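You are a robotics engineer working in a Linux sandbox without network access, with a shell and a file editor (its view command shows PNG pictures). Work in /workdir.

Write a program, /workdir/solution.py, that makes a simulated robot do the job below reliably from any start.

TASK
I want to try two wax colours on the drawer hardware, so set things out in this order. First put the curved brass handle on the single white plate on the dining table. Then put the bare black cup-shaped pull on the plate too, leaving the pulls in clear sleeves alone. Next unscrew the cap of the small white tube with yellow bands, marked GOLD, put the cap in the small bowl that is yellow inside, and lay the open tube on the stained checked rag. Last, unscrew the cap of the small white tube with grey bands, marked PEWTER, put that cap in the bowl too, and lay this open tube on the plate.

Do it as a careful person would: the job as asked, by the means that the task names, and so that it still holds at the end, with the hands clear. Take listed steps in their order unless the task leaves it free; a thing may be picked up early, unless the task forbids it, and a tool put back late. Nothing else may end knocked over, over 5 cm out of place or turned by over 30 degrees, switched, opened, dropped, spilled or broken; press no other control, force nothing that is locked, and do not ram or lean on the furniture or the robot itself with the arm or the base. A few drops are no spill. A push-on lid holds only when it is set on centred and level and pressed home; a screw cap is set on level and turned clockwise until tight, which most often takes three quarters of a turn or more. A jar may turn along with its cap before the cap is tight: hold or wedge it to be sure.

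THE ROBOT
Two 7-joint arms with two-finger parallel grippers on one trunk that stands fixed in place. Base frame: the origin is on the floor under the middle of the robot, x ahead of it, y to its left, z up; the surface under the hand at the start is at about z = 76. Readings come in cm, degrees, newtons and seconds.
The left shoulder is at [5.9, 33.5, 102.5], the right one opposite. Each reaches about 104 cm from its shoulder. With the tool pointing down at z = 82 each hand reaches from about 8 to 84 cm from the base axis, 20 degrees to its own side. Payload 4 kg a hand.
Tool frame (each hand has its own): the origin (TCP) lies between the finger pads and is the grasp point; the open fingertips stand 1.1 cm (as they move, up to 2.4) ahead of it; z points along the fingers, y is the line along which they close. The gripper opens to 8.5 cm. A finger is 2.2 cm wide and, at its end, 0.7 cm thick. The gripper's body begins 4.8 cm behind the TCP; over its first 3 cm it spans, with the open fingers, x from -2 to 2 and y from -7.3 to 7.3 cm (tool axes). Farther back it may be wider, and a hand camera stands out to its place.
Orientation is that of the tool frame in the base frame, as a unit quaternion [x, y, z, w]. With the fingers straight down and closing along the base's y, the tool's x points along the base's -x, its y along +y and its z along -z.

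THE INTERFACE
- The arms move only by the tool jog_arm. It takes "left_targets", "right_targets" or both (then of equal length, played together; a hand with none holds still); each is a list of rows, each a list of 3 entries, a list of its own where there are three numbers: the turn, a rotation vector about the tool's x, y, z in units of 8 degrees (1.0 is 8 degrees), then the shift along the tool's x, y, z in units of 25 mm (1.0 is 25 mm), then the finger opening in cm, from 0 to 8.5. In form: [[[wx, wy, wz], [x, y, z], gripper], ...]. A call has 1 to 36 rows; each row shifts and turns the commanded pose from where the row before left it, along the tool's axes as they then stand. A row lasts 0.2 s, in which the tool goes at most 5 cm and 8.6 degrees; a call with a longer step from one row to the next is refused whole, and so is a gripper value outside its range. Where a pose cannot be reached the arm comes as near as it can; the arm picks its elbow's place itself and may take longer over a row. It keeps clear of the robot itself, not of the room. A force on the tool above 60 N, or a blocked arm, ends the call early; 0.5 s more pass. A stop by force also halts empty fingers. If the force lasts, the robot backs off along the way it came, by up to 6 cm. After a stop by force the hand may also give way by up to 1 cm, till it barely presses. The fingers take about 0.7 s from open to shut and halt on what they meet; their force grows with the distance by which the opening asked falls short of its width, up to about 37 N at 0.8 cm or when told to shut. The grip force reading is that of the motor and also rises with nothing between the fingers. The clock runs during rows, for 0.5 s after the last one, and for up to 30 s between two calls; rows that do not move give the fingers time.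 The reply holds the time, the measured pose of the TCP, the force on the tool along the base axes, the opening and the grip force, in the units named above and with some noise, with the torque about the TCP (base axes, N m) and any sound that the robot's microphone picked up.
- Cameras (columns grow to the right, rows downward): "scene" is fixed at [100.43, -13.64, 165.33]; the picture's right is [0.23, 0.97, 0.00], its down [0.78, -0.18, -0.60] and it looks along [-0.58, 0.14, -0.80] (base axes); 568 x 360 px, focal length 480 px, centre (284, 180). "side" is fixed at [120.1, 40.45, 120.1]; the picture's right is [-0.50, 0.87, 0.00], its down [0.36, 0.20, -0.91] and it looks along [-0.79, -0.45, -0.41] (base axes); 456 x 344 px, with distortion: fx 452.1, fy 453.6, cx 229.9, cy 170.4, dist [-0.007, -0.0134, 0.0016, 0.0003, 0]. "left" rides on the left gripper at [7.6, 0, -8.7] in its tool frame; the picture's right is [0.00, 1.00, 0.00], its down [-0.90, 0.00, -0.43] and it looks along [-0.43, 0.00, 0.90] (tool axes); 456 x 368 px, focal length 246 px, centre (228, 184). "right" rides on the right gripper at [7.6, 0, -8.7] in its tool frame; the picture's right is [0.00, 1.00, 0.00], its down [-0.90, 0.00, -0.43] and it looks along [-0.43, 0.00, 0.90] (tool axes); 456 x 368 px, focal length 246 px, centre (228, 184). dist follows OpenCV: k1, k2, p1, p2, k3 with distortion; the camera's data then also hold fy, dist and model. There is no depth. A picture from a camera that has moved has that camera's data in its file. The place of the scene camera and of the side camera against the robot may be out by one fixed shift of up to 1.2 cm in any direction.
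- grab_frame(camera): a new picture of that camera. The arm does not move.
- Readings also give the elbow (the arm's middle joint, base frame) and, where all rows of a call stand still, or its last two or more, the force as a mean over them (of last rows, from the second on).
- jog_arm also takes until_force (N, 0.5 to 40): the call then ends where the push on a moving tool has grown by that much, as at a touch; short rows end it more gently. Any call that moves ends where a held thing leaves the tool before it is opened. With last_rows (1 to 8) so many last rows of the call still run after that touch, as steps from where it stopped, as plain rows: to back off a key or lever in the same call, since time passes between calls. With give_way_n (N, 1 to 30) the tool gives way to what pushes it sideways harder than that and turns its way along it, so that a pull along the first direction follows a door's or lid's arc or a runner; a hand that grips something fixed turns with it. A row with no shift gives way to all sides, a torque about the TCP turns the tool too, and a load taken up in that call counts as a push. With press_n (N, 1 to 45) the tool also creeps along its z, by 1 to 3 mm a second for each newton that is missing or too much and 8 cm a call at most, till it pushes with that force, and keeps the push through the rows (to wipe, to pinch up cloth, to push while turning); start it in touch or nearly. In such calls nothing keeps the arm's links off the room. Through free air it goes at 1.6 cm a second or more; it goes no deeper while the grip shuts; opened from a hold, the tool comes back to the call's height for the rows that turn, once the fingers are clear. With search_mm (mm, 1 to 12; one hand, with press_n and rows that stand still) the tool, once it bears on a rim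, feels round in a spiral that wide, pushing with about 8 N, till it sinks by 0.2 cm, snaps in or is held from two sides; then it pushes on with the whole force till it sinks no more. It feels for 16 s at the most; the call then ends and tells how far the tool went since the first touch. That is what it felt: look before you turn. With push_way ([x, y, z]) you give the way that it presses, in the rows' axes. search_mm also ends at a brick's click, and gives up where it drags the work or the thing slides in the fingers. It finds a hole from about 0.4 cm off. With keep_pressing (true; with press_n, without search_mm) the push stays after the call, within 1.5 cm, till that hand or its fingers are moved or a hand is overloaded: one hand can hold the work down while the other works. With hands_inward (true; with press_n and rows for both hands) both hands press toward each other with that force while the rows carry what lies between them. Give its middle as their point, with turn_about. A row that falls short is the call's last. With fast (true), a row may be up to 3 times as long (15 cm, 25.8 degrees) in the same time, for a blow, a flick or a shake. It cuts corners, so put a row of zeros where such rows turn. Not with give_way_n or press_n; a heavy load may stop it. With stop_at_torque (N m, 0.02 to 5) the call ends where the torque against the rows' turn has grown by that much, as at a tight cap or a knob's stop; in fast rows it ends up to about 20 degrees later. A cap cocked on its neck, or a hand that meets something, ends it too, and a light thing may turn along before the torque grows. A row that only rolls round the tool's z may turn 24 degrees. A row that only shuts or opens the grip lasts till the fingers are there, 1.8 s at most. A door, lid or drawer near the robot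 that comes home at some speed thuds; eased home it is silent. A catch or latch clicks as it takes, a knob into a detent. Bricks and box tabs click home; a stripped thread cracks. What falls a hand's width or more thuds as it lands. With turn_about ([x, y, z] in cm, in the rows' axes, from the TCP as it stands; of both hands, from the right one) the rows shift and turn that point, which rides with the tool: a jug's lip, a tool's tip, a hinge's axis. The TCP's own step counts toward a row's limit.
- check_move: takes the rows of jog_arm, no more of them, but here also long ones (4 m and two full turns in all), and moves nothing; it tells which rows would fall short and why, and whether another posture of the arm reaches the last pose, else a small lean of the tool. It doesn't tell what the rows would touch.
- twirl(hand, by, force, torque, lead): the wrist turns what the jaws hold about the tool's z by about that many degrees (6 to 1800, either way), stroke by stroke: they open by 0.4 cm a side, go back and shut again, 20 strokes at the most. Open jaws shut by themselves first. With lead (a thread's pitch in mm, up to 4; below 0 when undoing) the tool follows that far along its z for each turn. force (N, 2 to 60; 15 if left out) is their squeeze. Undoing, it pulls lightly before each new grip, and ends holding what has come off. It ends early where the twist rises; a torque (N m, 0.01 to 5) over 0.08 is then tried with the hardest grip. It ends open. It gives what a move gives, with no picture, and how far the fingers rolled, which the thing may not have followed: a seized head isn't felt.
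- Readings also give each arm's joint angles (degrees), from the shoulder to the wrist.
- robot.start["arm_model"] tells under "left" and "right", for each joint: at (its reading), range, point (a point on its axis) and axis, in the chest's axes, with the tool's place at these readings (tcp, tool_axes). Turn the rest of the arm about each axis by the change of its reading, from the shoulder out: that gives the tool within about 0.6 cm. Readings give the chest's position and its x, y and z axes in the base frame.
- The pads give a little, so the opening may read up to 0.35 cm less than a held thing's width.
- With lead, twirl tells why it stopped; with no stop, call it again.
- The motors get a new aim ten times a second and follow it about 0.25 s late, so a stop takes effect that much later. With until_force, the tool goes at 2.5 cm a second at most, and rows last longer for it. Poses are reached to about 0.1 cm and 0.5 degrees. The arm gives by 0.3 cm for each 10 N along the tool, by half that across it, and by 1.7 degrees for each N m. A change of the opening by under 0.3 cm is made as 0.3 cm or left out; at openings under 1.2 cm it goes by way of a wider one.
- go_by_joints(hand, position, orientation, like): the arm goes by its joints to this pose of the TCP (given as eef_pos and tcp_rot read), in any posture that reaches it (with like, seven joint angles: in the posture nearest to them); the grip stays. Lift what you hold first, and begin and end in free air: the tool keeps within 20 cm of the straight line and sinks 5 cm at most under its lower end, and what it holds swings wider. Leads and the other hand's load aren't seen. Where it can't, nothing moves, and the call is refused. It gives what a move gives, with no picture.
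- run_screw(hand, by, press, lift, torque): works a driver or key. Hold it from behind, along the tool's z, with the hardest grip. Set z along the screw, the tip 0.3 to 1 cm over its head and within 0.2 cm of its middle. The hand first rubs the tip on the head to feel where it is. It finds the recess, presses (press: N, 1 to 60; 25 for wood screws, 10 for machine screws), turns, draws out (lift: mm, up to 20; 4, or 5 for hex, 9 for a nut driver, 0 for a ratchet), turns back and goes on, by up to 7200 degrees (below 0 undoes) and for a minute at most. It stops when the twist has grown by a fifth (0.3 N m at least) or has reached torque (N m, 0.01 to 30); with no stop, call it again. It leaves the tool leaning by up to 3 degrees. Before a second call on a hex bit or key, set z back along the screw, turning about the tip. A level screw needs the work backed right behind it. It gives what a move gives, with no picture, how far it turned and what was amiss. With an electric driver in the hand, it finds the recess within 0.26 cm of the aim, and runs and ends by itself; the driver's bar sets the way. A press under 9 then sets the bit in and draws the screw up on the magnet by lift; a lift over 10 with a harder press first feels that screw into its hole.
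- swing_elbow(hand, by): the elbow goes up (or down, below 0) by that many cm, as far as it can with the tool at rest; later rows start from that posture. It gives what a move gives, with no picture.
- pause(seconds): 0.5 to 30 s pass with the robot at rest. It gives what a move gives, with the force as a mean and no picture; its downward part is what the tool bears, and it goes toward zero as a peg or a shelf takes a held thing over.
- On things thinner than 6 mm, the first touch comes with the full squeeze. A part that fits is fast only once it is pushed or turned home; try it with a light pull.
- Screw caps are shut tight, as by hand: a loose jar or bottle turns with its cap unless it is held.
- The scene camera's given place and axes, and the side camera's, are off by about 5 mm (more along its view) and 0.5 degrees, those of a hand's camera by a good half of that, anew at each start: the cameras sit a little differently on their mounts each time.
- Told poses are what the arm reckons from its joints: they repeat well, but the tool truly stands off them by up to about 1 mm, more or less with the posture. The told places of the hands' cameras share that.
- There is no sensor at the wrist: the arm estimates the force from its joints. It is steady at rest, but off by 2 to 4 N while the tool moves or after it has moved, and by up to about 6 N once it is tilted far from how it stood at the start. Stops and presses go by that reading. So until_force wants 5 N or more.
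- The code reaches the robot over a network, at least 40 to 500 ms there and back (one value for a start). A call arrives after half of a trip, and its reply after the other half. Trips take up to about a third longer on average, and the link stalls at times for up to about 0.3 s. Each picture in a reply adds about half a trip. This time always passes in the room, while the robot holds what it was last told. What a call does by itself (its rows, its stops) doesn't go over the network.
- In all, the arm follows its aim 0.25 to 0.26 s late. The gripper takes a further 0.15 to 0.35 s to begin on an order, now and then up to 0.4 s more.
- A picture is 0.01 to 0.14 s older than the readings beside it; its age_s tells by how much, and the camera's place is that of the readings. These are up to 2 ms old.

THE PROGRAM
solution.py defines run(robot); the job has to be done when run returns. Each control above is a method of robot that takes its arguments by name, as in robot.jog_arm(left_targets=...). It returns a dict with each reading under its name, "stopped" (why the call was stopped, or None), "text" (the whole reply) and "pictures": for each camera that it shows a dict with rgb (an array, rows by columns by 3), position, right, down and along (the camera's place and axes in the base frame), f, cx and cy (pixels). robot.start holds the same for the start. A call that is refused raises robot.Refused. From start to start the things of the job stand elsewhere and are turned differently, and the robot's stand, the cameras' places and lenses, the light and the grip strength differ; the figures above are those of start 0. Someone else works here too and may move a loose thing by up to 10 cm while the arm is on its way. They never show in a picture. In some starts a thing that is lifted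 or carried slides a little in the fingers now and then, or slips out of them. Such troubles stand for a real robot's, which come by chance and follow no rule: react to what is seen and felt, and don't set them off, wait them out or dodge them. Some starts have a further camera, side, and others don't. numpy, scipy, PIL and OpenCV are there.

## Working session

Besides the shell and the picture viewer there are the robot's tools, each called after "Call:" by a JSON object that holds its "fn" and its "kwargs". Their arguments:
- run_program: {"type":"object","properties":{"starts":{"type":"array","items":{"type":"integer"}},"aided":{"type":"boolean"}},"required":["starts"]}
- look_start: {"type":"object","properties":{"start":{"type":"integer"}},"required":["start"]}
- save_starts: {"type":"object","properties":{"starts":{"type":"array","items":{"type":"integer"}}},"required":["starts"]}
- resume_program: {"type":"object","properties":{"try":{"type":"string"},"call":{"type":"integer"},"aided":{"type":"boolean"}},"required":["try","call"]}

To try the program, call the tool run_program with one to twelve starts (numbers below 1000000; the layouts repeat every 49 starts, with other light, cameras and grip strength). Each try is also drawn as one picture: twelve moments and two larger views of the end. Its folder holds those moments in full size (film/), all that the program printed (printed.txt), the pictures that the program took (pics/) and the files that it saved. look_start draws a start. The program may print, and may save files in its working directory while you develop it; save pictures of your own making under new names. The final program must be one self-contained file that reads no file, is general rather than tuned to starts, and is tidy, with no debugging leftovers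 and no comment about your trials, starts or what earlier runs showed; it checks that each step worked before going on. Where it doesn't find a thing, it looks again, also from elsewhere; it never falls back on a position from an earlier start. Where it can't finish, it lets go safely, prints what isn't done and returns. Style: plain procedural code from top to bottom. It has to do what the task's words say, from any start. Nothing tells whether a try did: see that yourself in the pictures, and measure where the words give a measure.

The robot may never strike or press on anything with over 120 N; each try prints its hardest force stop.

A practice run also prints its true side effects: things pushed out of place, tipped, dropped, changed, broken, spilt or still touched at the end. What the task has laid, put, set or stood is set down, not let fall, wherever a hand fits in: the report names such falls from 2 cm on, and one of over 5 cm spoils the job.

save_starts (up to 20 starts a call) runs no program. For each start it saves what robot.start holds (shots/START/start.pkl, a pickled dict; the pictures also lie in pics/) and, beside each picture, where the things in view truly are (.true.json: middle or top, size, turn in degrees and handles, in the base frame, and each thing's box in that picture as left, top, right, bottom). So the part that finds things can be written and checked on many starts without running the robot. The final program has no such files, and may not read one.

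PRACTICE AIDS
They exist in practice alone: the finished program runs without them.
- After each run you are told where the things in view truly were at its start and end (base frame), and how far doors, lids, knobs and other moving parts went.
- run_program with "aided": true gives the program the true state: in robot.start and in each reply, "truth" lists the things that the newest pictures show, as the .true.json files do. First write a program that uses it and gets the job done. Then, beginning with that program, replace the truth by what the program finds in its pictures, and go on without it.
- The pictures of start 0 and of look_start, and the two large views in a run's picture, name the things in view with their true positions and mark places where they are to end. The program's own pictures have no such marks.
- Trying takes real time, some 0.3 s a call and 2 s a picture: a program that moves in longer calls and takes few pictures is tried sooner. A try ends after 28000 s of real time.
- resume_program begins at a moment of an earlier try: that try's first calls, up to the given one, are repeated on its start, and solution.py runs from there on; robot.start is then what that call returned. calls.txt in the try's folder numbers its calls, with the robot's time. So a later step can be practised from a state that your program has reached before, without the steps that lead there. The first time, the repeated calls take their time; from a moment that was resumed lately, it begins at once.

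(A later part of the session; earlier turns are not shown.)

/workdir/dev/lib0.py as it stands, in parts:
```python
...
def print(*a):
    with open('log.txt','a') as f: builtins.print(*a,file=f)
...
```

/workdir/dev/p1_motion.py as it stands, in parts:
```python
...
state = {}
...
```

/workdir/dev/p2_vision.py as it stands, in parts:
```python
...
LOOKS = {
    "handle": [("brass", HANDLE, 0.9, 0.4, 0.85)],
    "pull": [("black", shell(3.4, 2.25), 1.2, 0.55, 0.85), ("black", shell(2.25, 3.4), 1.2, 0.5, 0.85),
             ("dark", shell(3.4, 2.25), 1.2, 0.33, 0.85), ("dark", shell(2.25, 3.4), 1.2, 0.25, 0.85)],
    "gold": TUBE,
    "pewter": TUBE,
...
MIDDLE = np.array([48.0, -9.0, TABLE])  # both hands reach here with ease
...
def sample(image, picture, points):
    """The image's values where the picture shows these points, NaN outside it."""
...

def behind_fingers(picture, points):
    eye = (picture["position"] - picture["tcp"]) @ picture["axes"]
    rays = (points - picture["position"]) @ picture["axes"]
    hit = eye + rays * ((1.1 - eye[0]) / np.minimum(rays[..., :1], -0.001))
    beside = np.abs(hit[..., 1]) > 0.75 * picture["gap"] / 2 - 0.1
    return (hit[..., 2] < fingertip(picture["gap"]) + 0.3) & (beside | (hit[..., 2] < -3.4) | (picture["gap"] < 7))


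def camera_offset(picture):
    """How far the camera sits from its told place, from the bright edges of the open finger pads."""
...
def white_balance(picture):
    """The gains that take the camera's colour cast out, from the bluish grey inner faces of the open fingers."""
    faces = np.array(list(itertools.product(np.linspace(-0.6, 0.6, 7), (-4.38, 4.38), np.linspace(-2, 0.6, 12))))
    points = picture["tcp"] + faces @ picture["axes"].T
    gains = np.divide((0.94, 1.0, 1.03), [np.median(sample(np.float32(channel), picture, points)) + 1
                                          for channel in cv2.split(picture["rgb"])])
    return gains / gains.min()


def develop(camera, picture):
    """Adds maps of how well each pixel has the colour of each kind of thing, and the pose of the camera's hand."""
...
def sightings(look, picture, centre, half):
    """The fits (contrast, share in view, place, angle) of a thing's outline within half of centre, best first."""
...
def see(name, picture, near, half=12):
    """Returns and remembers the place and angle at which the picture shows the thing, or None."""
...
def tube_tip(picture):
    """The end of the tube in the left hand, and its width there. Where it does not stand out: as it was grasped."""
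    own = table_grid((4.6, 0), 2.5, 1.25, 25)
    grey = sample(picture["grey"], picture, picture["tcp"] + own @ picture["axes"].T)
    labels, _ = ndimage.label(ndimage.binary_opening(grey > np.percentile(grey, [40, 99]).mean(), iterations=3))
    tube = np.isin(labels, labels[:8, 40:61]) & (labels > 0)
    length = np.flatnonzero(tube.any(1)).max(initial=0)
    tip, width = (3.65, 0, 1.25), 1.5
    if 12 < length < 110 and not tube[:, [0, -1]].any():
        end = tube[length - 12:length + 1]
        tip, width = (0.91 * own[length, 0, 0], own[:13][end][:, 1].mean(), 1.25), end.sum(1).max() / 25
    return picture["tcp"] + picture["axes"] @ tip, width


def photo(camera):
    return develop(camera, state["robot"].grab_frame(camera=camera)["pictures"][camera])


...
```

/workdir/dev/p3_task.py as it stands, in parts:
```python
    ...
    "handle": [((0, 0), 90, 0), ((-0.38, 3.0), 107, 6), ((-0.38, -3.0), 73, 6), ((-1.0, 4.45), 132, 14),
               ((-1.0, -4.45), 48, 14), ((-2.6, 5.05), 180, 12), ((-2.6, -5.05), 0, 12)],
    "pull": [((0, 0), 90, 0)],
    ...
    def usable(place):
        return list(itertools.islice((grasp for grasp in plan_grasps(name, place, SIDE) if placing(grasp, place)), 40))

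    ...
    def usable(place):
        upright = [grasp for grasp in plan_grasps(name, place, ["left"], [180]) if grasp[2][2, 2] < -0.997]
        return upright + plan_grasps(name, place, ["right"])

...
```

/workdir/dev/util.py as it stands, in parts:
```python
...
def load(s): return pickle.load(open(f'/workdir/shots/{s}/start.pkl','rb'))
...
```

```bash
cd /workdir/runs; for d in 028_*; do echo "== $d"; cat $d/printed.txt | head -3; grep -E "^(AREA|CHANGED_AREA|SEARCH|PUT_ASIDE|UNSCREW|DRAW_CAP|GO_ELBOW)" $d/log.txt | cut -c1-60 | tr '\n' ';'; echo; grep -iE "sound|STOP " $d/log.txt | sed 's/.* e [0-9]*//' | cut -c1-100 | sort | uniq -c | sort -rn | head -5; done
```

```text
== 028_start105
SEARCH plate (array([39.9,  3. , 76. ]), np.int64(0));AREA brass 11.8;AREA dark 32.7;SEARCH bowl (array([ 31. , -28.6,  76. ]), np.int64(0));DRAW_CAP True;UNSCREW gold True;AREA pale 2.0;CHANGED_AREA 12.5;DRAW_CAP True;UNSCREW pewter True;AREA pale 3.9;CHANGED_AREA 11.1;
      2  STOP stopped in row 11 (right hand): the force on the tool changed by as much as was asked; the
      1  STOP stopped in row 3 (left hand): the force on the tool changed by as much as was asked; the c
      1  STOP stopped in row 10 (right hand): the force on the tool changed by as much as was asked; the
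      1  STOP stopped in row 10 (left hand): the force on the tool changed by as much as was asked; the 
      1  STOP stopped in row 1 (left hand): the held thing left the tool; the commanded pose is now the 
== 028_start116
SEARCH plate (array([37. ,  7.8, 76. ]), np.int64(0));AREA brass 11.9;SEARCH pull (array([73.9,  3.2, 76. ]), np.int64(172));AREA dark 30.5;SEARCH bowl (array([ 38.5, -31.4,  76. ]), np.int64(0));DRAW_CAP True;UNSCREW gold True;AREA pale 2.0;CHANGED_AREA 10.8;DRAW_CAP True;UNSCREW pewter True;AREA pale 3.9;CHANGED_AREA 15.6;
      2  STOP stopped in row 11 (right hand): the force on the tool changed by as much as was asked; the
      1  STOP stopped in row 3 (left hand): the held thing left the tool; the commanded pose is now the 
      1  STOP stopped in row 3 (left hand): the force on the tool changed by as much as was asked; the c
      1  STOP stopped in row 2 (left hand): the force on the tool changed by as much as was asked; the c
      1  STOP stopped in row 11 (left hand): the force on the tool changed by as much as was asked; the 
== 028_start129
SEARCH handle (array([69.7,  8.3, 76. ]), np.int64(270));AREA brass 11.9;SEARCH pull (array([81.6,  3.1, 76. ]), np.int64(126));AREA dark 33.7;DRAW_CAP True;UNSCREW gold True;AREA pale 2.0;CHANGED_AREA 10.5;DRAW_CAP True;UNSCREW pewter True;AREA pale 3.9;CHANGED_AREA 10.8;
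      2  STOP stopped in row 11 (right hand): the force on the tool changed by as much as was asked; the
      1  STOP stopped in row 5 (left hand): the held thing left the tool; the commanded pose is now the 
      1  STOP stopped in row 11 (left hand): the force on the tool changed by as much as was asked; the 
      1  STOP stopped in row 10 (right hand): the force on the tool changed by as much as was asked; the
== 028_start36
SEARCH plate (array([37.6,  1.1, 76. ]), np.int64(0));SEARCH handle (array([72.6, -1.3, 76. ]), np.int64(164));AREA brass 10.4;SEARCH pull (array([65.1, 12.7, 76. ]), np.int64(168));AREA dark 32.8;SEARCH bowl (array([ 40.8, -48. ,  76. ]), np.int64(0));SEARCH rag (array([44.3, 21. , 76. ]), np.int64(148));DRAW_CAP True;UNSCREW gold True;AREA pale 1.8;CHANGED_AREA 10.9;UNSCREW pewter False;SEARCH pewter (array([ 40.4, -21.6,  76. ]), np.int64(338));DRAW_CAP True;UNSCREW pewter True;AREA pale 3.7;CHANGED_AREA 14.5;
      2  STOP stopped in row 11 (right hand): the force on the tool changed by as much as was asked; the
      1  STOP stopped in row 6 (left hand): the held thing left the tool; the commanded pose is now the 
      1  STOP stopped in row 10 (right hand): the force on the tool changed by as much as was asked; the
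      1  STOP stopped in row 10 (left hand): the force on the tool changed by as much as was asked; the 
== 028_start4
SEARCH handle (array([67.8, 11.2, 76. ]), np.int64(288));AREA brass 11.6;AREA dark 36.6;SEARCH bowl (array([ 34.1, -44.2,  76. ]), np.int64(0));DRAW_CAP True;UNSCREW gold True;AREA pale 1.8;CHANGED_AREA 10.4;DRAW_CAP True;UNSCREW pewter True;AREA pale 3.9;CHANGED_AREA 12.9;
      2  STOP stopped in row 10 (right hand): the force on the tool changed by as much as was asked; the
      1  STOP stopped in row 11 (left hand): the force on the tool changed by as much as was asked; the 
      1  STOP stopped in row 10 (left hand): the force on the tool changed by as much as was asked; the 
== 028_start59
GO_ELBOW_UP left None;AREA brass 11.5;AREA dark 32.0;DRAW_CAP True;UNSCREW gold True;AREA pale 1.8;CHANGED_AREA 13.1;DRAW_CAP True;UNSCREW pewter True;AREA pale 3.6;CHANGED_AREA 14.1;
      2  STOP stopped in row 11 (left hand): the force on the tool changed by as much as was asked; the 
      1  STOP stopped in row 11 (right hand): the force on the tool changed by as much as was asked; the
      1  STOP stopped in row 10 (right hand): the force on the tool changed by as much as was asked; the
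== 028_start75
SEARCH plate (array([31. , -3.7, 76. ]), np.int64(0));SEARCH handle (array([75.7, -7.6, 76. ]), np.int64(8));AREA brass 10.8;AREA dark 32.0;SEARCH bowl (array([ 30. , -41.1,  76. ]), np.int64(0));DRAW_CAP True;UNSCREW gold True;AREA pale 2.1;CHANGED_AREA 11.3;PUT_ASIDE right [49.2 -7.6 76. ];DRAW_CAP True;UNSCREW pewter True;AREA pale 4.1;CHANGED_AREA 13.1;
      2  STOP stopped in row 11 (right hand): the force on the tool changed by as much as was asked; the
      1  STOP stopped in row 11 (left hand): the force on the tool changed by as much as was asked; the 
== 028_start86
SEARCH plate (array([30.2,  0.9, 76. ]), np.int64(0));AREA brass 11.3;SEARCH pull (array([78.3,  5.4, 76. ]), np.int64(2));AREA dark 23.5;SEARCH bowl (array([ 29.1, -50.7,  76. ]), np.int64(0));DRAW_CAP True;UNSCREW gold True;AREA pale 2.0;CHANGED_AREA 10.2;DRAW_CAP True;UNSCREW pewter True;AREA pale 4.1;CHANGED_AREA 13.7;
      2  STOP stopped in row 11 (right hand): the force on the tool changed by as much as was asked; the
      1  STOP stopped in row 10 (right hand): the force on the tool changed by as much as was asked; the
```

View /workdir/runs/028_start75/film.png

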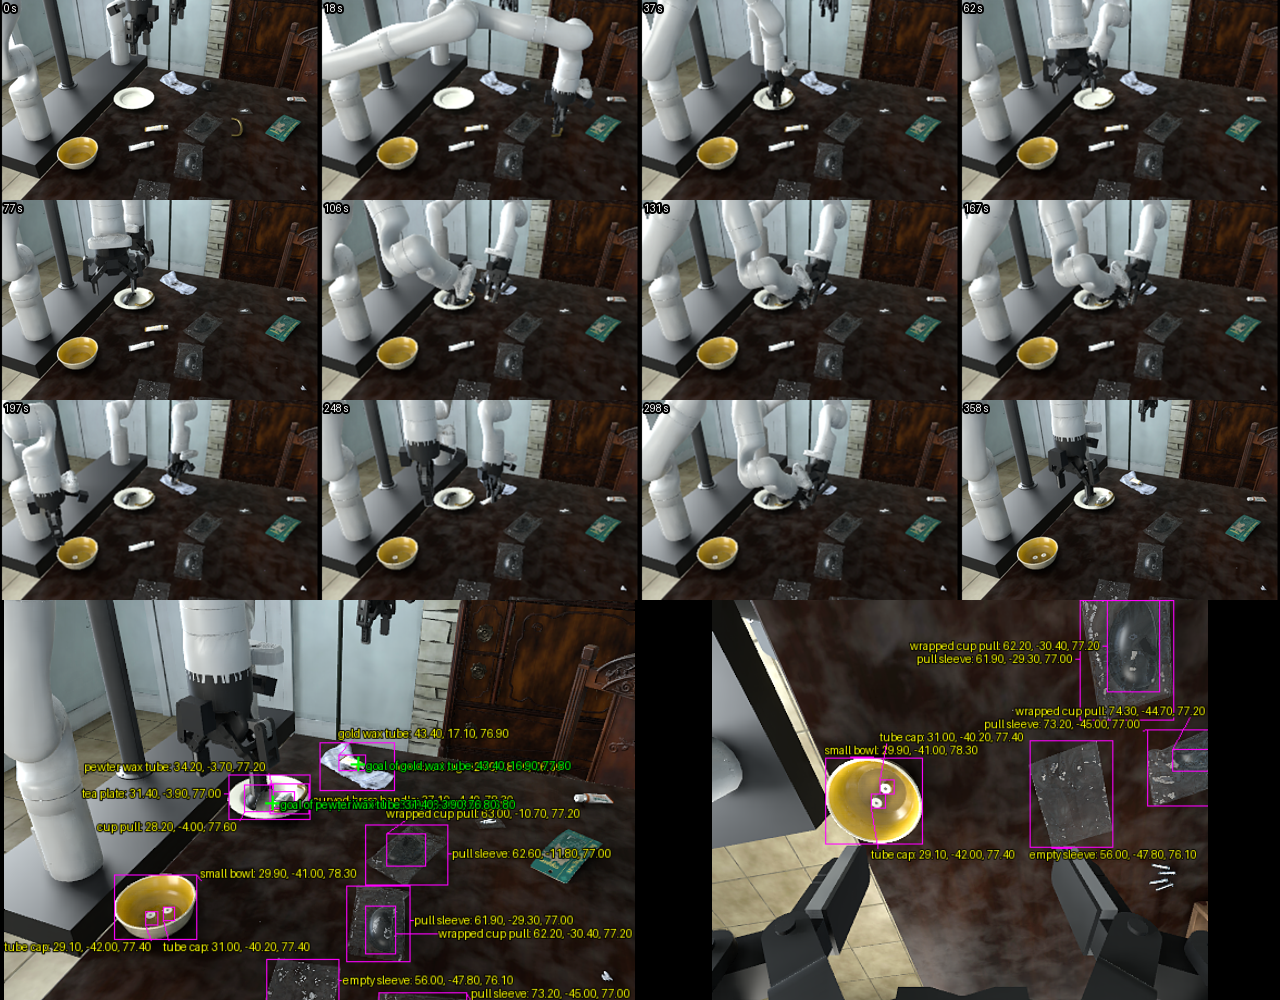

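```bash
cd /workdir/runs; for d in 028_start105 028_start116 028_start129 028_start36; do echo == $d; grep -B2 -A2 "left the tool" $d/log.txt | cut -c1-170; done; cat /workdir/dev/show2.py; ls 028_start75/*.pkl | tail -8
```

```text
== 028_start105
   49.6 l 3 [66.72 26.39 79.78] 76 [ 0. -0.] g 3.55 3.6 0.1 F [-0.1, -0.1, -0.1] q [10. 59. 92.] e 127 
   51.0 l 5 [66.5  26.38 78.69] 76 [ 0. -0.] g 3.55 3.75 4.0 F [0.1, 0.5, 2.9] q [10. 57. 91.] e 126 STOP stopped in row 3 (left hand): the force on the tool changed by a
   52.3 l 3 [66.48 26.37 78.73] 76 [ 0. -0.] g 0.0 1.07 14.8 F [-0.8, 0.6, 2.5] q [10. 57. 92.] e 126 STOP stopped in row 1 (left hand): the held thing left the tool; the
   54.1 l 5 [66.47 26.42 85.06] 76 [ 0. -0.] g 0.0 1.07 19.8 F [-0.7, 1.1, -0.7] q [10. 65. 92.] e 129 
   57.1 r 11 [ 41.97 -35.98 102.1 ] -151 [-0.  0.] g 8.5 8.47 0.0 F [2.1, -0.2, 1.0] q [ 0. 70. 34.] e 144 
== 028_start116
   73.4 l 4 [73.56  2.57 82.12] -118 [ 7. -3.] g 5.6 5.6 0.0 F [-0.9, 0.7, -0.2] q [-24.  74. -79.] e 118 
   75.3 l 7 [73.96  2.3  78.7 ] -118 [ 7. -4.] g 5.6 5.6 0.1 F [0.1, 0.2, -0.4] q [-24.  70. -78.] e 116 
   77.4 l 3 [74.24  2.16 79.85] -118 [ 8. -4.] g 0.0 0.67 28.8 F [-1.7, 0.5, 3.8] q [-24.  69. -78.] e 117 STOP stopped in row 3 (left hand): the held thing left the tool
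   78.8 l 4 [73.    2.82 84.65] -118 [ 6. -4.] g 0.0 0.45 26.1 F [-0.7, 0.6, -1.2] q [-23.  76. -79.] e 119 
   81.6 l 11 [36.13  4.13 88.99] -115 [ 0. -0.] g 0.0 0.45 26.1 F [1.1, -0.2, -1.0] q [-14.  50. -94.] e 140 
== 028_start129
  230.8 l 8 [ 51.21 -18.14  78.5 ] -148 [0. 0.] g 4.2 4.2 0.0 F [2.2, 0.5, -0.3] q [-14.  72. -75.] e 119 
  233.1 l 3 [ 51.25 -18.13  78.56] -148 [0. 0.] g 1.85 2.28 6.6 F [1.5, 0.6, -0.1] q [-14.  72. -75.] e 119 
  234.9 l 5 [ 51.25 -18.26  84.99] -148 [0. 0.] g 1.85 1.88 0.1 F [0.5, 0.1, -0.5] q [-13.  80. -76.] e 121 STOP stopped in row 5 (left hand): the held thing left the too
  235.9 l 1 [ 51.26 -18.16  84.94] -148 [0. 0.] g 1.85 1.88 0.1 F [0.9, -0.7, -0.6] q [-13.  80. -76.] e 122 
  237.8 l 1 [ 51.21 -18.19  85.5 ] -148 [-0.  0.] g 8.5 8.51 0.1 F [1.8, 0.2, 0.5] q [-13.  81. -75.] e 122 
== 028_start36
  270.6 l 3 [ 46.2  -23.27  78.48] -148 [0. 0.] g 1.85 2.31 16.4 F [-0.4, -0.7, 3.2] q [ 12.  74. -91.] e 118 
  272.8 l 5 [ 46.3  -23.14  84.97] -148 [-0. -0.] g 1.85 2.31 16.7 F [0.3, 0.2, -1.1] q [ 14.  83. -91.] e 120 
  275.0 l 20 [ 47.44 -18.84  84.89] 176 [-1. -9.] g 1.85 1.8 0.0 F [-0.8, -0.7, 1.3] q [ 17.  63. -54.] e 126 STOP stopped in row 6 (left hand): the held thing left the t
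  278.9 l 15 [50.5  -7.09 84.56] 80 [ -6. -32.] g 1.85 1.8 0.0 F [-0.3, -2.7, 4.3] q [36. 42. 45.] e 122 
UNSCREW pewter False
import sys
from util import *
fs=[f for pat in sys.argv[2:] for f in sorted(glob.glob(f'/workdir/runs/{sys.argv[1]}*/*{pat}*.pkl'))][:40]
ims=[pickle.load(open(f,'rb'))['pic']['rgb'] for f in fs]
if len(fs)>12: ims=[cv2.resize(i,(304,245),interpolation=cv2.INTER_AREA) for i in ims]
montage(ims,min(len(fs),6 if len(fs)>12 else 4),'/workdir/view/a.png',[f.split('/')[-2][9:]+' '+os.path.basename(f)[:-4] for f in fs])
028_start75/p27_putaside_right.pkl
028_start75/p28_pickup-pewter_left.pkl
028_start75/p29_unscrew-pewter_left.pkl
028_start75/p30_drawcap_left.pkl
028_start75/p31_carryto-bowl_right.pkl
028_start75/p32_putcapinbowl_right.pkl
028_start75/p33_carryto-plate_left.pkl
028_start75/p34_laytube-pewter_left.pkl
```

```bash
cd /workdir/runs; grep -n " g 1.85 " 028_start129/log.txt | cut -c1-150; echo; for d in 028_*; do grep " l 3 .* g 1.85 " $d/log.txt | cut -c1-100; done; cd /workdir/dev; python show2.py 028 laytube-pewter
```

```text
117:  105.4 l 3 [52.63 -7.98 78.48] -158 [-0.  0.] g 1.85 2.28 8.1 F [2.1, 0.0, 2.0] q [-18.  61. -52.] e 125 
118:  107.3 l 5 [52.69 -8.06 84.96] -158 [0. 0.] g 1.85 2.28 7.9 F [2.4, -0.8, -1.2] q [-18.  68. -52.] e 128 
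119:  111.9 l 19 [48.53 -5.09 84.52] 80 [ -6. -33.] g 1.85 2.28 7.1 F [1.3, -1.1, -0.1] q [-11.  34.  82.] e 130 
200:  233.1 l 3 [ 51.25 -18.13  78.56] -148 [0. 0.] g 1.85 2.28 6.6 F [1.5, 0.6, -0.1] q [-14.  72. -75.] e 119 
201:  234.9 l 5 [ 51.25 -18.26  84.99] -148 [0. 0.] g 1.85 1.88 0.1 F [0.5, 0.1, -0.5] q [-13.  80. -76.] e 121 STOP stopped in row 5 (left hand): the
202:  235.9 l 1 [ 51.26 -18.16  84.94] -148 [0. 0.] g 1.85 1.88 0.1 F [0.9, -0.7, -0.6] q [-13.  80. -76.] e 122 
217:  246.6 l 3 [ 50.13 -20.05  78.48] -128 [-0.  0.] g 1.85 2.24 7.2 F [1.4, -0.1, -0.3] q [-16.  74. -96.] e 118 
218:  248.4 l 5 [ 50.04 -19.9   84.98] -128 [0. 0.] g 1.85 2.24 7.4 F [1.6, -0.5, -1.0] q [-16.  81. -96.] e 121 
219:  253.8 l 23 [48.46 -7.09 84.45] 80 [ -6. -33.] g 1.85 2.24 6.6 F [2.1, -1.4, 0.5] q [ 4. 34. 68.] e 128 

   95.8 l 3 [ 47.69 -13.3   78.48] -160 [ 0. -0.] g 1.85 2.33 7.1 F [-2.5, 0.0, 1.0] q [-15.  60. -5
  218.0 l 3 [ 46.42 -23.43  78.51] -150 [-0. -0.] g 1.85 2.27 8.5 F [-2.1, -0.3, 1.3] q [ -9.  74. -
  110.6 l 3 [47.83 -8.35 78.43] -158 [0. 0.] g 1.85 2.32 12.0 F [-0.7, 1.1, 0.0] q [-12.  54. -59.] 
  220.9 l 3 [ 46.42 -18.57  78.48] -150 [0. 0.] g 1.85 2.32 11.7 F [-0.6, 0.2, 0.9] q [ -4.  65. -80
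  105.4 l 3 [52.63 -7.98 78.48] -158 [-0.  0.] g 1.85 2.28 8.1 F [2.1, 0.0, 2.0] q [-18.  61. -52.] 
  233.1 l 3 [ 51.25 -18.13  78.56] -148 [0. 0.] g 1.85 2.28 6.6 F [1.5, 0.6, -0.1] q [-14.  72. -75.
  246.6 l 3 [ 50.13 -20.05  78.48] -128 [-0.  0.] g 1.85 2.24 7.2 F [1.4, -0.1, -0.3] q [-16.  74. -
  136.9 l 3 [ 47.55 -13.05  78.51] -160 [ 0. -0.] g 1.85 2.31 16.1 F [0.9, -0.3, 1.0] q [ 10.  59. -
  270.6 l 3 [ 46.2  -23.27  78.48] -148 [0. 0.] g 1.85 2.31 16.4 F [-0.4, -0.7, 3.2] q [ 12.  74. -9
  303.1 l 3 [ 41.39 -21.94  78.53] 158 [-0. -0.] g 1.85 2.24 15.6 F [-1.0, 0.2, 0.7] q [ 34.  70. -5
  103.2 l 3 [52.05 -8.39 78.54] -158 [0. 0.] g 1.85 2.44 14.9 F [-0.7, 0.0, 1.8] q [  5.  59. -67.] 
  240.7 l 3 [ 50.82 -18.52  78.41] -148 [0. 0.] g 1.85 2.41 13.4 F [-2.5, 0.1, 2.8] q [ 10.  72. -85
   88.2 l 3 [47.79 -8.35 78.49] -160 [-0. -0.] g 1.85 2.31 12.6 F [0.8, 0.7, -0.6] q [-35.  60. -41.
  217.4 l 3 [ 46.4  -18.61  78.54] -150 [ 0. -0.] g 1.85 2.31 12.8 F [0.7, -0.9, -0.6] q [-36.  70. 
   96.8 l 3 [ 47.19 -18.36  78.53] -160 [ 0. -0.] g 1.85 2.4 17.3 F [1.8, -1.0, 1.6] q [-13.  66. -6
  246.1 l 3 [48.89 -7.55 78.61] -130 [-0. -0.] g 1.85 2.36 17.7 F [1.5, -1.6, 0.9] q [ -7.  54. -89.
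  112.8 l 3 [47.67 -8.02 78.45] -160 [-0. -0.] g 1.85 2.28 20.1 F [-0.3, -0.3, 3.0] q [-17.  55. -52
  243.3 l 3 [ 46.23 -18.36  78.5 ] -150 [ 0. -0.] g 1.85 2.31 21.0 F [-0.5, 0.3, 0.3] q [ -8.  65. -
```

View /workdir/view/a.png

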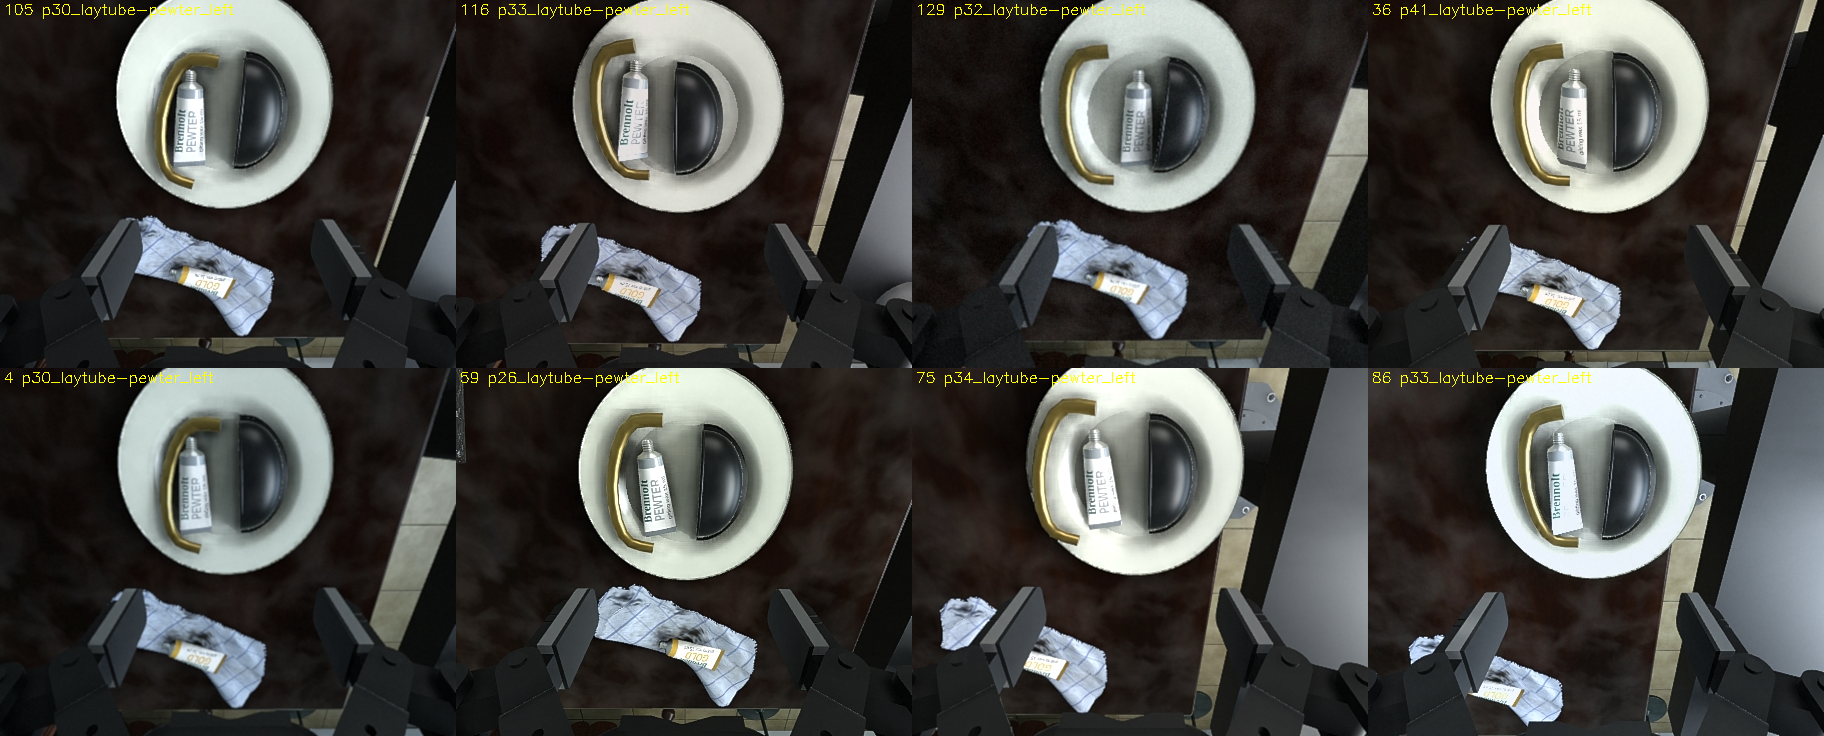

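```bash
cd /workdir/dev; python show2.py 028_start75 pickup-handle carryto-plate putonplate laytube-pewter; sed -n '/SEE handle/,/AREA dark/p' ../runs/028_start75/log.txt | cut -c1-140 | grep -v SIGHT | head -70
```

```text
SEE handle None true ([74.1, -7.7, 76.5], -83.0, 0)
SEE handle None true ([74.1, -7.7, 76.5], -83.0, 0)
PIC 9 search-handle scene
   11.5 r 23 [ 67.62  -6.56 101.7 ] -180 [3. 2.] g 8.5 8.52 0.1 F [0.8, -1.8, -0.4] q [  2.  96. -24.] e 127 
PIC 10 search-handle right
SEE handle (array([75.7, -7.6]), 8) true ([74.1, -7.7, 76.5], -83.0, 0)
SEARCH handle (array([75.7, -7.6, 76. ]), np.int64(8))
   15.2 r 6 [ 73.27 -13.05  85.67] -172 [4. 1.] g 8.5 8.52 0.1 F [1.2, -1.0, -1.0] q [  4.  75. -10.] e 122 
PIC 11 pickup-handle right
SEE handle (array([75.7, -7.7]), 8) true ([74.1, -7.7, 76.5], -83.0, 0)
   18.3 r 4 [ 73.8  -13.13  81.86] -172 [-0. -0.] g 3.0 2.99 0.1 F [1.7, -0.5, 0.4] q [ 3. 83. -9.] e 117 
   20.4 r 7 [ 73.84 -13.03  78.54] -172 [0. 0.] g 3.0 2.99 0.1 F [-0.6, 0.1, -1.4] q [ 3. 78. -9.] e 116 
   22.4 r 3 [ 73.86 -13.    78.59] -172 [0. 0.] g 0.0 0.95 44.7 F [-0.4, -0.4, 0.4] q [ 3. 78. -9.] e 116 
   24.1 r 5 [ 73.81 -13.05  84.98] -172 [ 0. -0.] g 0.0 0.95 44.6 F [-0.1, 0.1, -2.2] q [ 3. 87. -9.] e 118 
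   27.8 r 14 [27.49 -5.22 89.03] -155 [0. 0.] g 0.0 0.95 44.6 F [-0.1, -0.1, -1.0] q [  6.  44. -33.] e 142 
PIC 12 carryto-plate right
SEE plate (array([31.2, -3.8]), 0) true ([31.1, -3.7, 77.0], 166.0, 0)
   29.7 r 4 [34.8  -8.81 84.45] 180 [-0.  0.] g 0.0 0.95 44.7 F [-0.9, -0.4, -2.9] q [  2.  38. -42.] e 140 
   31.2 r 4 [34.67 -8.77 82.51] -180 [ 0. -0.] g 0.0 0.95 44.5 F [1.1, -0.6, 0.0] q [  3.  34. -43.] e 140 
   33.9 r 10 [34.95 -8.77 79.91] 180 [1. 0.] g 0.0 0.95 44.7 F [2.2, -2.5, 3.9] q [  3.  28. -43.] e 138 
   36.6 r 3 [34.88 -8.65 80.12] 180 [1. 0.] g 2.15 2.16 0.0 F [1.2, -1.0, 0.0] q [  3.  29. -43.] e 138 
   38.1 r 4 [34.83 -8.77 82.71] 180 [0. 0.] g 2.15 2.16 0.0 F [0.6, 0.4, -0.1] q [  3.  34. -42.] e 140 
   39.1 r 1 [34.83 -8.8  84.47] 180 [0. 0.] g 2.15 2.16 0.1 F [1.1, -0.3, -2.8] q [  2.  37. -42.] e 140 
SET_DOWN right True
   40.8 r 4 [27.98 -3.8  93.04] -180 [-0. -0.] g 8.5 8.52 0.1 F [1.9, 0.0, -1.6] q [  2.  53. -55.] e 143 
PIC 13 putonplate-handle right
SEE plate (array([31.4, -4. ]), 0) true ([31.4, -3.9, 77.0], 163.0, 0)
AREA brass 10.8
SEE pull (array([57.01, 18.77]), 198) true ([56.8, 18.9, 77.1], 107.0, 0)
   45.1 r 11 [ 42.06 -36.01 101.75] 121 [-0.  0.] g 8.5 8.52 0.0 F [0.6, -1.3, -1.9] q [ -4.  69. -49.] e 144 
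   47.8 l 9 [57.03 18.8  85.4 ] 108 [0. 0.] g 8.5 8.52 0.0 F [1.6, 0.8, 2.3] q [ 4. 55. 54.] e 134 
PIC 14 pickup-pull left
SEE pull (array([56.81, 18.97]), 196) true ([56.8, 18.9, 77.1], 107.0, 0)
   50.1 l 4 [56.77 18.97 81.9 ] 106 [-0.  0.] g 5.6 5.64 0.1 F [2.2, 0.6, 1.4] q [ 4. 50. 55.] e 133 
   52.3 l 7 [56.89 19.05 78.51] 106 [-0.  0.] g 5.6 5.64 0.2 F [1.3, -0.1, 2.4] q [ 5. 46. 55.] e 131 
   55.0 l 3 [56.89 19.05 78.56] 106 [-0.  0.] g 0.0 1.12 44.3 F [2.1, 1.4, 1.3] q [ 5. 46. 55.] e 131 
   56.8 l 5 [56.83 18.93 84.92] 106 [-0.  0.] g 0.0 1.12 44.6 F [2.3, -0.5, 0.0] q [ 4. 54. 55.] e 134 
   59.4 l 9 [33.   -0.52 88.96] 65 [ 0. -0.] g 0.0 1.12 44.6 F [1.3, -0.1, -0.3] q [11. 50. 54.] e 140 
PIC 15 carryto-plate left
SEE plate (array([31.4, -3.7]), 0) true ([31.4, -3.9, 77.0], 163.0, 0)
   61.9 l 7 [27.75 -3.61 84.45] 90 [-25.   0.] g 0.0 1.12 44.8 F [3.5, 0.7, -0.4] q [-7. 63. 43.] e 133 
   63.8 l 6 [27.55 -3.63 81.72] 90 [-25.  -0.] g 0.0 1.12 45.0 F [2.2, 0.3, 0.3] q [-7. 59. 44.] e 132 
   66.8 l 11 [27.69 -3.65 79.19] 90 [-25.   0.] g 0.0 1.12 44.9 F [0.9, 0.2, 1.7] q [-6. 57. 45.] e 130 STOP stopped in row 11 (left hand): 
   68.0 l 1 [27.67 -3.63 79.27] 90 [-25.   0.] g 0.0 1.12 44.8 F [1.0, 0.0, 0.8] q [-6. 57. 45.] e 130 
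   70.3 l 8 [29.22 -3.7  79.72] 90 [-25.  -0.] g 4.42 4.49 0.1 F [1.7, 0.9, 1.6] q [-6. 59. 45.] e 130 
   71.7 l 3 [29.17 -3.68 79.72] 90 [-25.  -0.] g 4.42 4.49 0.0 F [2.1, 0.9, 1.4] q [-6. 59. 45.] e 130 
   73.0 l 3 [30.43 -3.6  82.43] 90 [-25.  -0.] g 4.42 4.49 0.1 F [2.1, 0.1, 0.1] q [-6. 64. 45.] e 131 
   74.2 l 2 [30.42 -3.65 84.47] 90 [-25.  -0.] g 4.42 4.49 0.0 F [1.8, -0.1, -0.3] q [-6. 66. 45.] e 132 
SET_DOWN left True
   75.9 l 4 [31.4  -0.51 93.04] 90 [ 0. -0.] g 8.5 8.48 0.0 F [2.4, 0.0, 0.6] q [ 6. 56. 31.] e 141 
PIC 16 putonplate-pull left
SEE plate (array([31.3, -3.7]), 0) true ([31.4, -3.9, 77.0], 163.0, 0)
AREA dark 32.0
```

View /workdir/view/a.png

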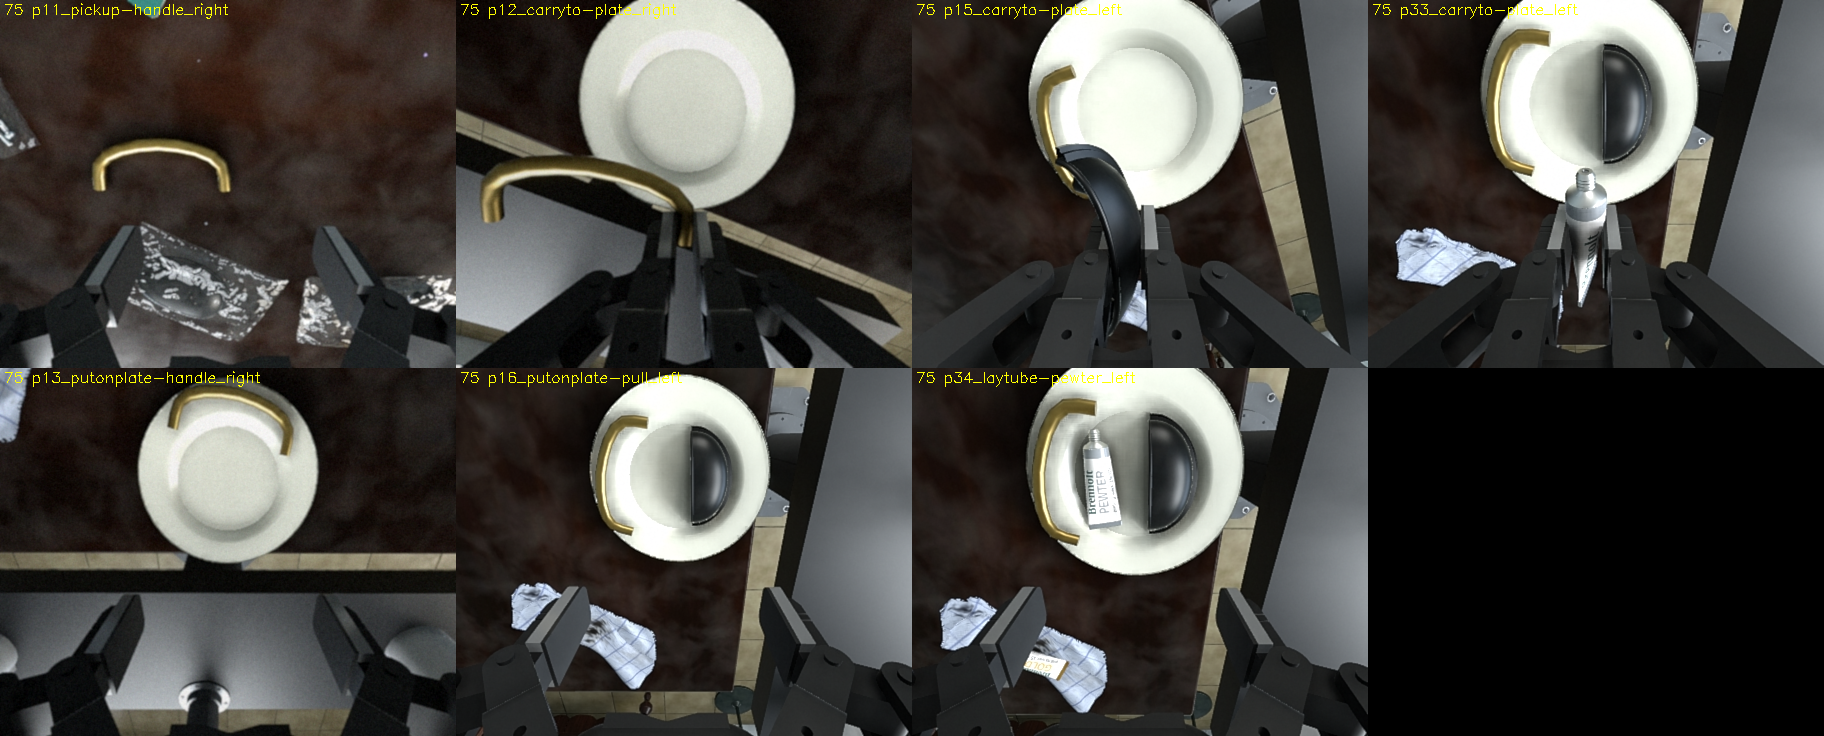

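```bash
cd /workdir/dev; sed -i 's/((-2.6, 5.05), 180, 12), ((-2.6, -5.05), 0, 12)/((-2.6, 5.05), 172, 12), ((-2.6, -5.05), 8, 12)/' p3_task.py; awk 'length>120{print FILENAME":"FNR": "length": "$0}' p1_motion.py p2_vision.py p3_task.py; python -m pyflakes --version 2>/dev/null; python -m pycodestyle --version 2>/dev/null
```

```text
p2_vision.py:73: 125:         inside, outside = (sample(picture["grey"], picture, picture["tcp"] + (points - offsets[:, None]) @ picture["axes"].T)
p2_vision.py:117: 123:     return np.where("tcp" in picture and behind_fingers(picture, points), np.nan, sample(picture[colour], picture, points))
p2_vision.py:147: 121:     scores = [cv2.matchTemplate(view, inner / inner.sum() - outer / outer.sum(), cv2.TM_CCORR) for inner, outer in masks]
p2_vision.py:280: 124:     hints = [(fit[2], 8 - 6 * fit[0]) for fit in sightings(LOOKS[name][0], photo("scene"), MIDDLE, 55)[:2]] + [(MIDDLE, 20)]
p3_task.py:67: 123:     """Hovers over a thing, looks again, and lifts it with the first grasp of usable(place). Returns that and the place."""
p3_task.py:252: 122:     """Pulls gently at the cap. Returns whether cap and tube have parted; if not, the left hand has the tube as before."""
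```

```bash
cd /workdir/dev; python - <<'EOF'
import re
def sub(f,a,b):
    s=open(f).read(); assert s.count(a)==1,(f,a,s.count(a)); open(f,'w').write(s.replace(a,b))
v='p2_vision.py'; t='p3_task.py'
sub(v,'''def behind_fingers(picture, points):''','''def from_tool(picture, points):
    return picture["tcp"] + points @ picture["axes"].T


def behind_fingers(picture, points):''')
sub(v,'''sample(picture["grey"], picture, picture["tcp"] + (points - offsets[:, None]) @ picture["axes"].T)''','''sample(picture["grey"], picture, from_tool(picture, points - offsets[:, None]))''')
sub(v,'''    points = picture["tcp"] + faces @ picture["axes"].T
    gains = np.divide((0.94, 1.0, 1.03), [np.median(sample(np.float32(channel), picture, points)) + 1
                                          for channel in cv2.split(picture["rgb"])])
''','''    channels = [sample(channel, picture, from_tool(picture, faces)) for channel in cv2.split(np.float32(picture["rgb"]))]
    gains = (0.94, 1.0, 1.03) / (np.median(channels, 1) + 1)
''')
sub(v,'''    channels = [sample(channel, picture, from_tool(picture, faces)) for channel in cv2.split(np.float32(picture["rgb"]))]
    gains = (0.94, 1.0, 1.03) / (np.median(channels, 1) + 1)
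''','''    seen = [sample(channel, picture, from_tool(picture, faces)) for channel in cv2.split(np.float32(picture["rgb"]))]
    gains = np.divide((0.94, 1.0, 1.03), np.median(seen, 1) + 1)
''')
sub(v,'''    return np.where("tcp" in picture and behind_fingers(picture, points), np.nan, sample(picture[colour], picture, points))
''','''    hidden = "tcp" in picture and behind_fingers(picture, points)
    return np.where(hidden, np.nan, sample(picture[colour], picture, points))
''')
sub(v,'''    scores = [cv2.matchTemplate(view, inner / inner.sum() - outer / outer.sum(), cv2.TM_CCORR) for inner, outer in masks]
''','''    kernels = [inner / inner.sum() - outer / outer.sum() for inner, outer in masks]
    scores = [cv2.matchTemplate(view, kernel, cv2.TM_CCORR) for kernel in kernels]
''')
sub(v,'''    hints = [(fit[2], 8 - 6 * fit[0]) for fit in sightings(LOOKS[name][0], photo("scene"), MIDDLE, 55)[:2]] + [(MIDDLE, 20)]
''','''    fits = sightings(LOOKS[name][0], photo("scene"), MIDDLE, 55)[:2]
    hints = [(centre, 8 - 6 * contrast) for contrast, _, centre, _ in fits] + [(MIDDLE, 20)]
''')
sub(v,'''sample(picture["grey"], picture, picture["tcp"] + own @ picture["axes"].T)''','''sample(picture["grey"], picture, from_tool(picture, own))''')
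sub(v,'''    return picture["tcp"] + picture["axes"] @ tip, width''','''    return from_tool(picture, tip), width''')
sub(t,'''"""Hovers over a thing, looks again, and lifts it with the first grasp of usable(place). Returns that and the place."""''','''"""Hovers over a thing, looks again, and lifts it with the first of usable(place). Returns grasp and place."""''')
sub(t,'''"""Pulls gently at the cap. Returns whether cap and tube have parted; if not, the left hand has the tube as before."""''','''"""Pulls gently at the cap. Returns whether cap and tube have parted; if not, the left hand grips as before."""''')
EOF
awk 'length>120{print FILENAME":"FNR": "length": "$0}' p1_motion.py p2_vision.py p3_task.py
cat p1_motion.py p2_vision.py p3_task.py > /tmp/new_sol.py; cat p1_motion_v20.py p2_vision_v20.py p3_task_v20.py > /tmp/old_sol.py
cd /tmp; export OMP_NUM_THREADS=1; python - <<'EOF'
import pickle,glob,numpy as np,new_sol as n,old_sol as o
for f in sorted(glob.glob('/workdir/shots/*/start.pkl'))[:3]:
    s=pickle.load(open(f,'rb'))
    for m in (n,o):
        m.state.update(reply=s,places={},offset={},gains={})
        p=m.develop('left',s['pictures']['left']); m.state['offset']['left']=m.camera_offset(p); p=m.develop('left',s['pictures']['left'])
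        print(m.state['offset']['left'],m.white_balance(p),m.tube_tip(p),m.see('rag',p,p['tcp'],35))
EOF
cd /workdir/dev; cat p1_motion.py p2_vision.py p3_task.py dev_log.py > ../solution.py; ls ../runs | sed 's/.*start//' | sort -n | uniq | tr '\n' ' '
```

```text
0 1 2 3 4 5 8 10 13 15 22 28 29 30 31 36 37 51 59 66 75 86 98 105 116 129 209 Traceback (most recent call last):
  File "<stdin>", line 7, in <module>
  File "/tmp/new_sol.py", line 439, in see
    if clear and WORK_X[0] < centre[0] < WORK_X[1] and genuine(name, colour, picture, centre, angle):
                                                       ~~~~~~~^^^^^^^^^^^^^^^^^^^^^^^^^^^^^^^^^^^^^^
  File "/tmp/new_sol.py", line 427, in genuine
    return typical(picture, "teal", centre, 3.0) < 0.1 and apart(centre, locate("plate")[0]) > 11
                                                                         ~~~~~~^^^^^^^^^
  File "/tmp/new_sol.py", line 514, in locate
    for picture in state["first_pictures"]:
                   ~~~~~^^^^^^^^^^^^^^^^^^
KeyError: 'first_pictures'
```

```bash
cd /tmp; export OMP_NUM_THREADS=1; python - <<'EOF'
import pickle,glob,numpy as np,new_sol as n,old_sol as o
for f in sorted(glob.glob('/workdir/shots/*/start.pkl'))[:3]:
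    s=pickle.load(open(f,'rb'))
    for m in (n,o):
        m.state.update(reply=s,places={},offset={},gains={})
        p=m.develop('left',s['pictures']['left']); m.state['offset']['left']=m.camera_offset(p); p=m.develop('left',s['pictures']['left'])
        print(m.state['offset']['left'],m.white_balance(p),m.tube_tip(p),m.see('plate',p,p['tcp'],35))
EOF
```

```text
[-0.025 -0.275  0.275] [1.03932818 1.         1.00267552] (array([ 45.2175073 ,  23.64      , 100.12730249]), 1.5) (array([43.37,  8.94, 76.  ]), np.int64(0))
[-0.025 -0.275  0.275] [1.03932818 1.         1.00267552] (array([ 45.2175073 ,  23.64      , 100.12730249]), 1.5) (array([43.37,  8.94, 76.  ]), np.int64(0))
[-0.2   -0.075 -0.075] [1.04651937 1.01640694 1.        ] (array([49.13, 24.  , 98.54]), 1.5) None
[-0.2   -0.075 -0.075] [1.04651937 1.01640694 1.        ] (array([49.13, 24.  , 98.54]), 1.5) None
[-0.125  0.125 -0.05 ] [1.06241784 1.01493603 1.        ] (array([43.90251459, 33.64270251, 98.53270251]), 1.5) None
[-0.125  0.125 -0.05 ] [1.06241784 1.01493603 1.        ] (array([43.90251459, 33.64270251, 98.53270251]), 1.5) None
```

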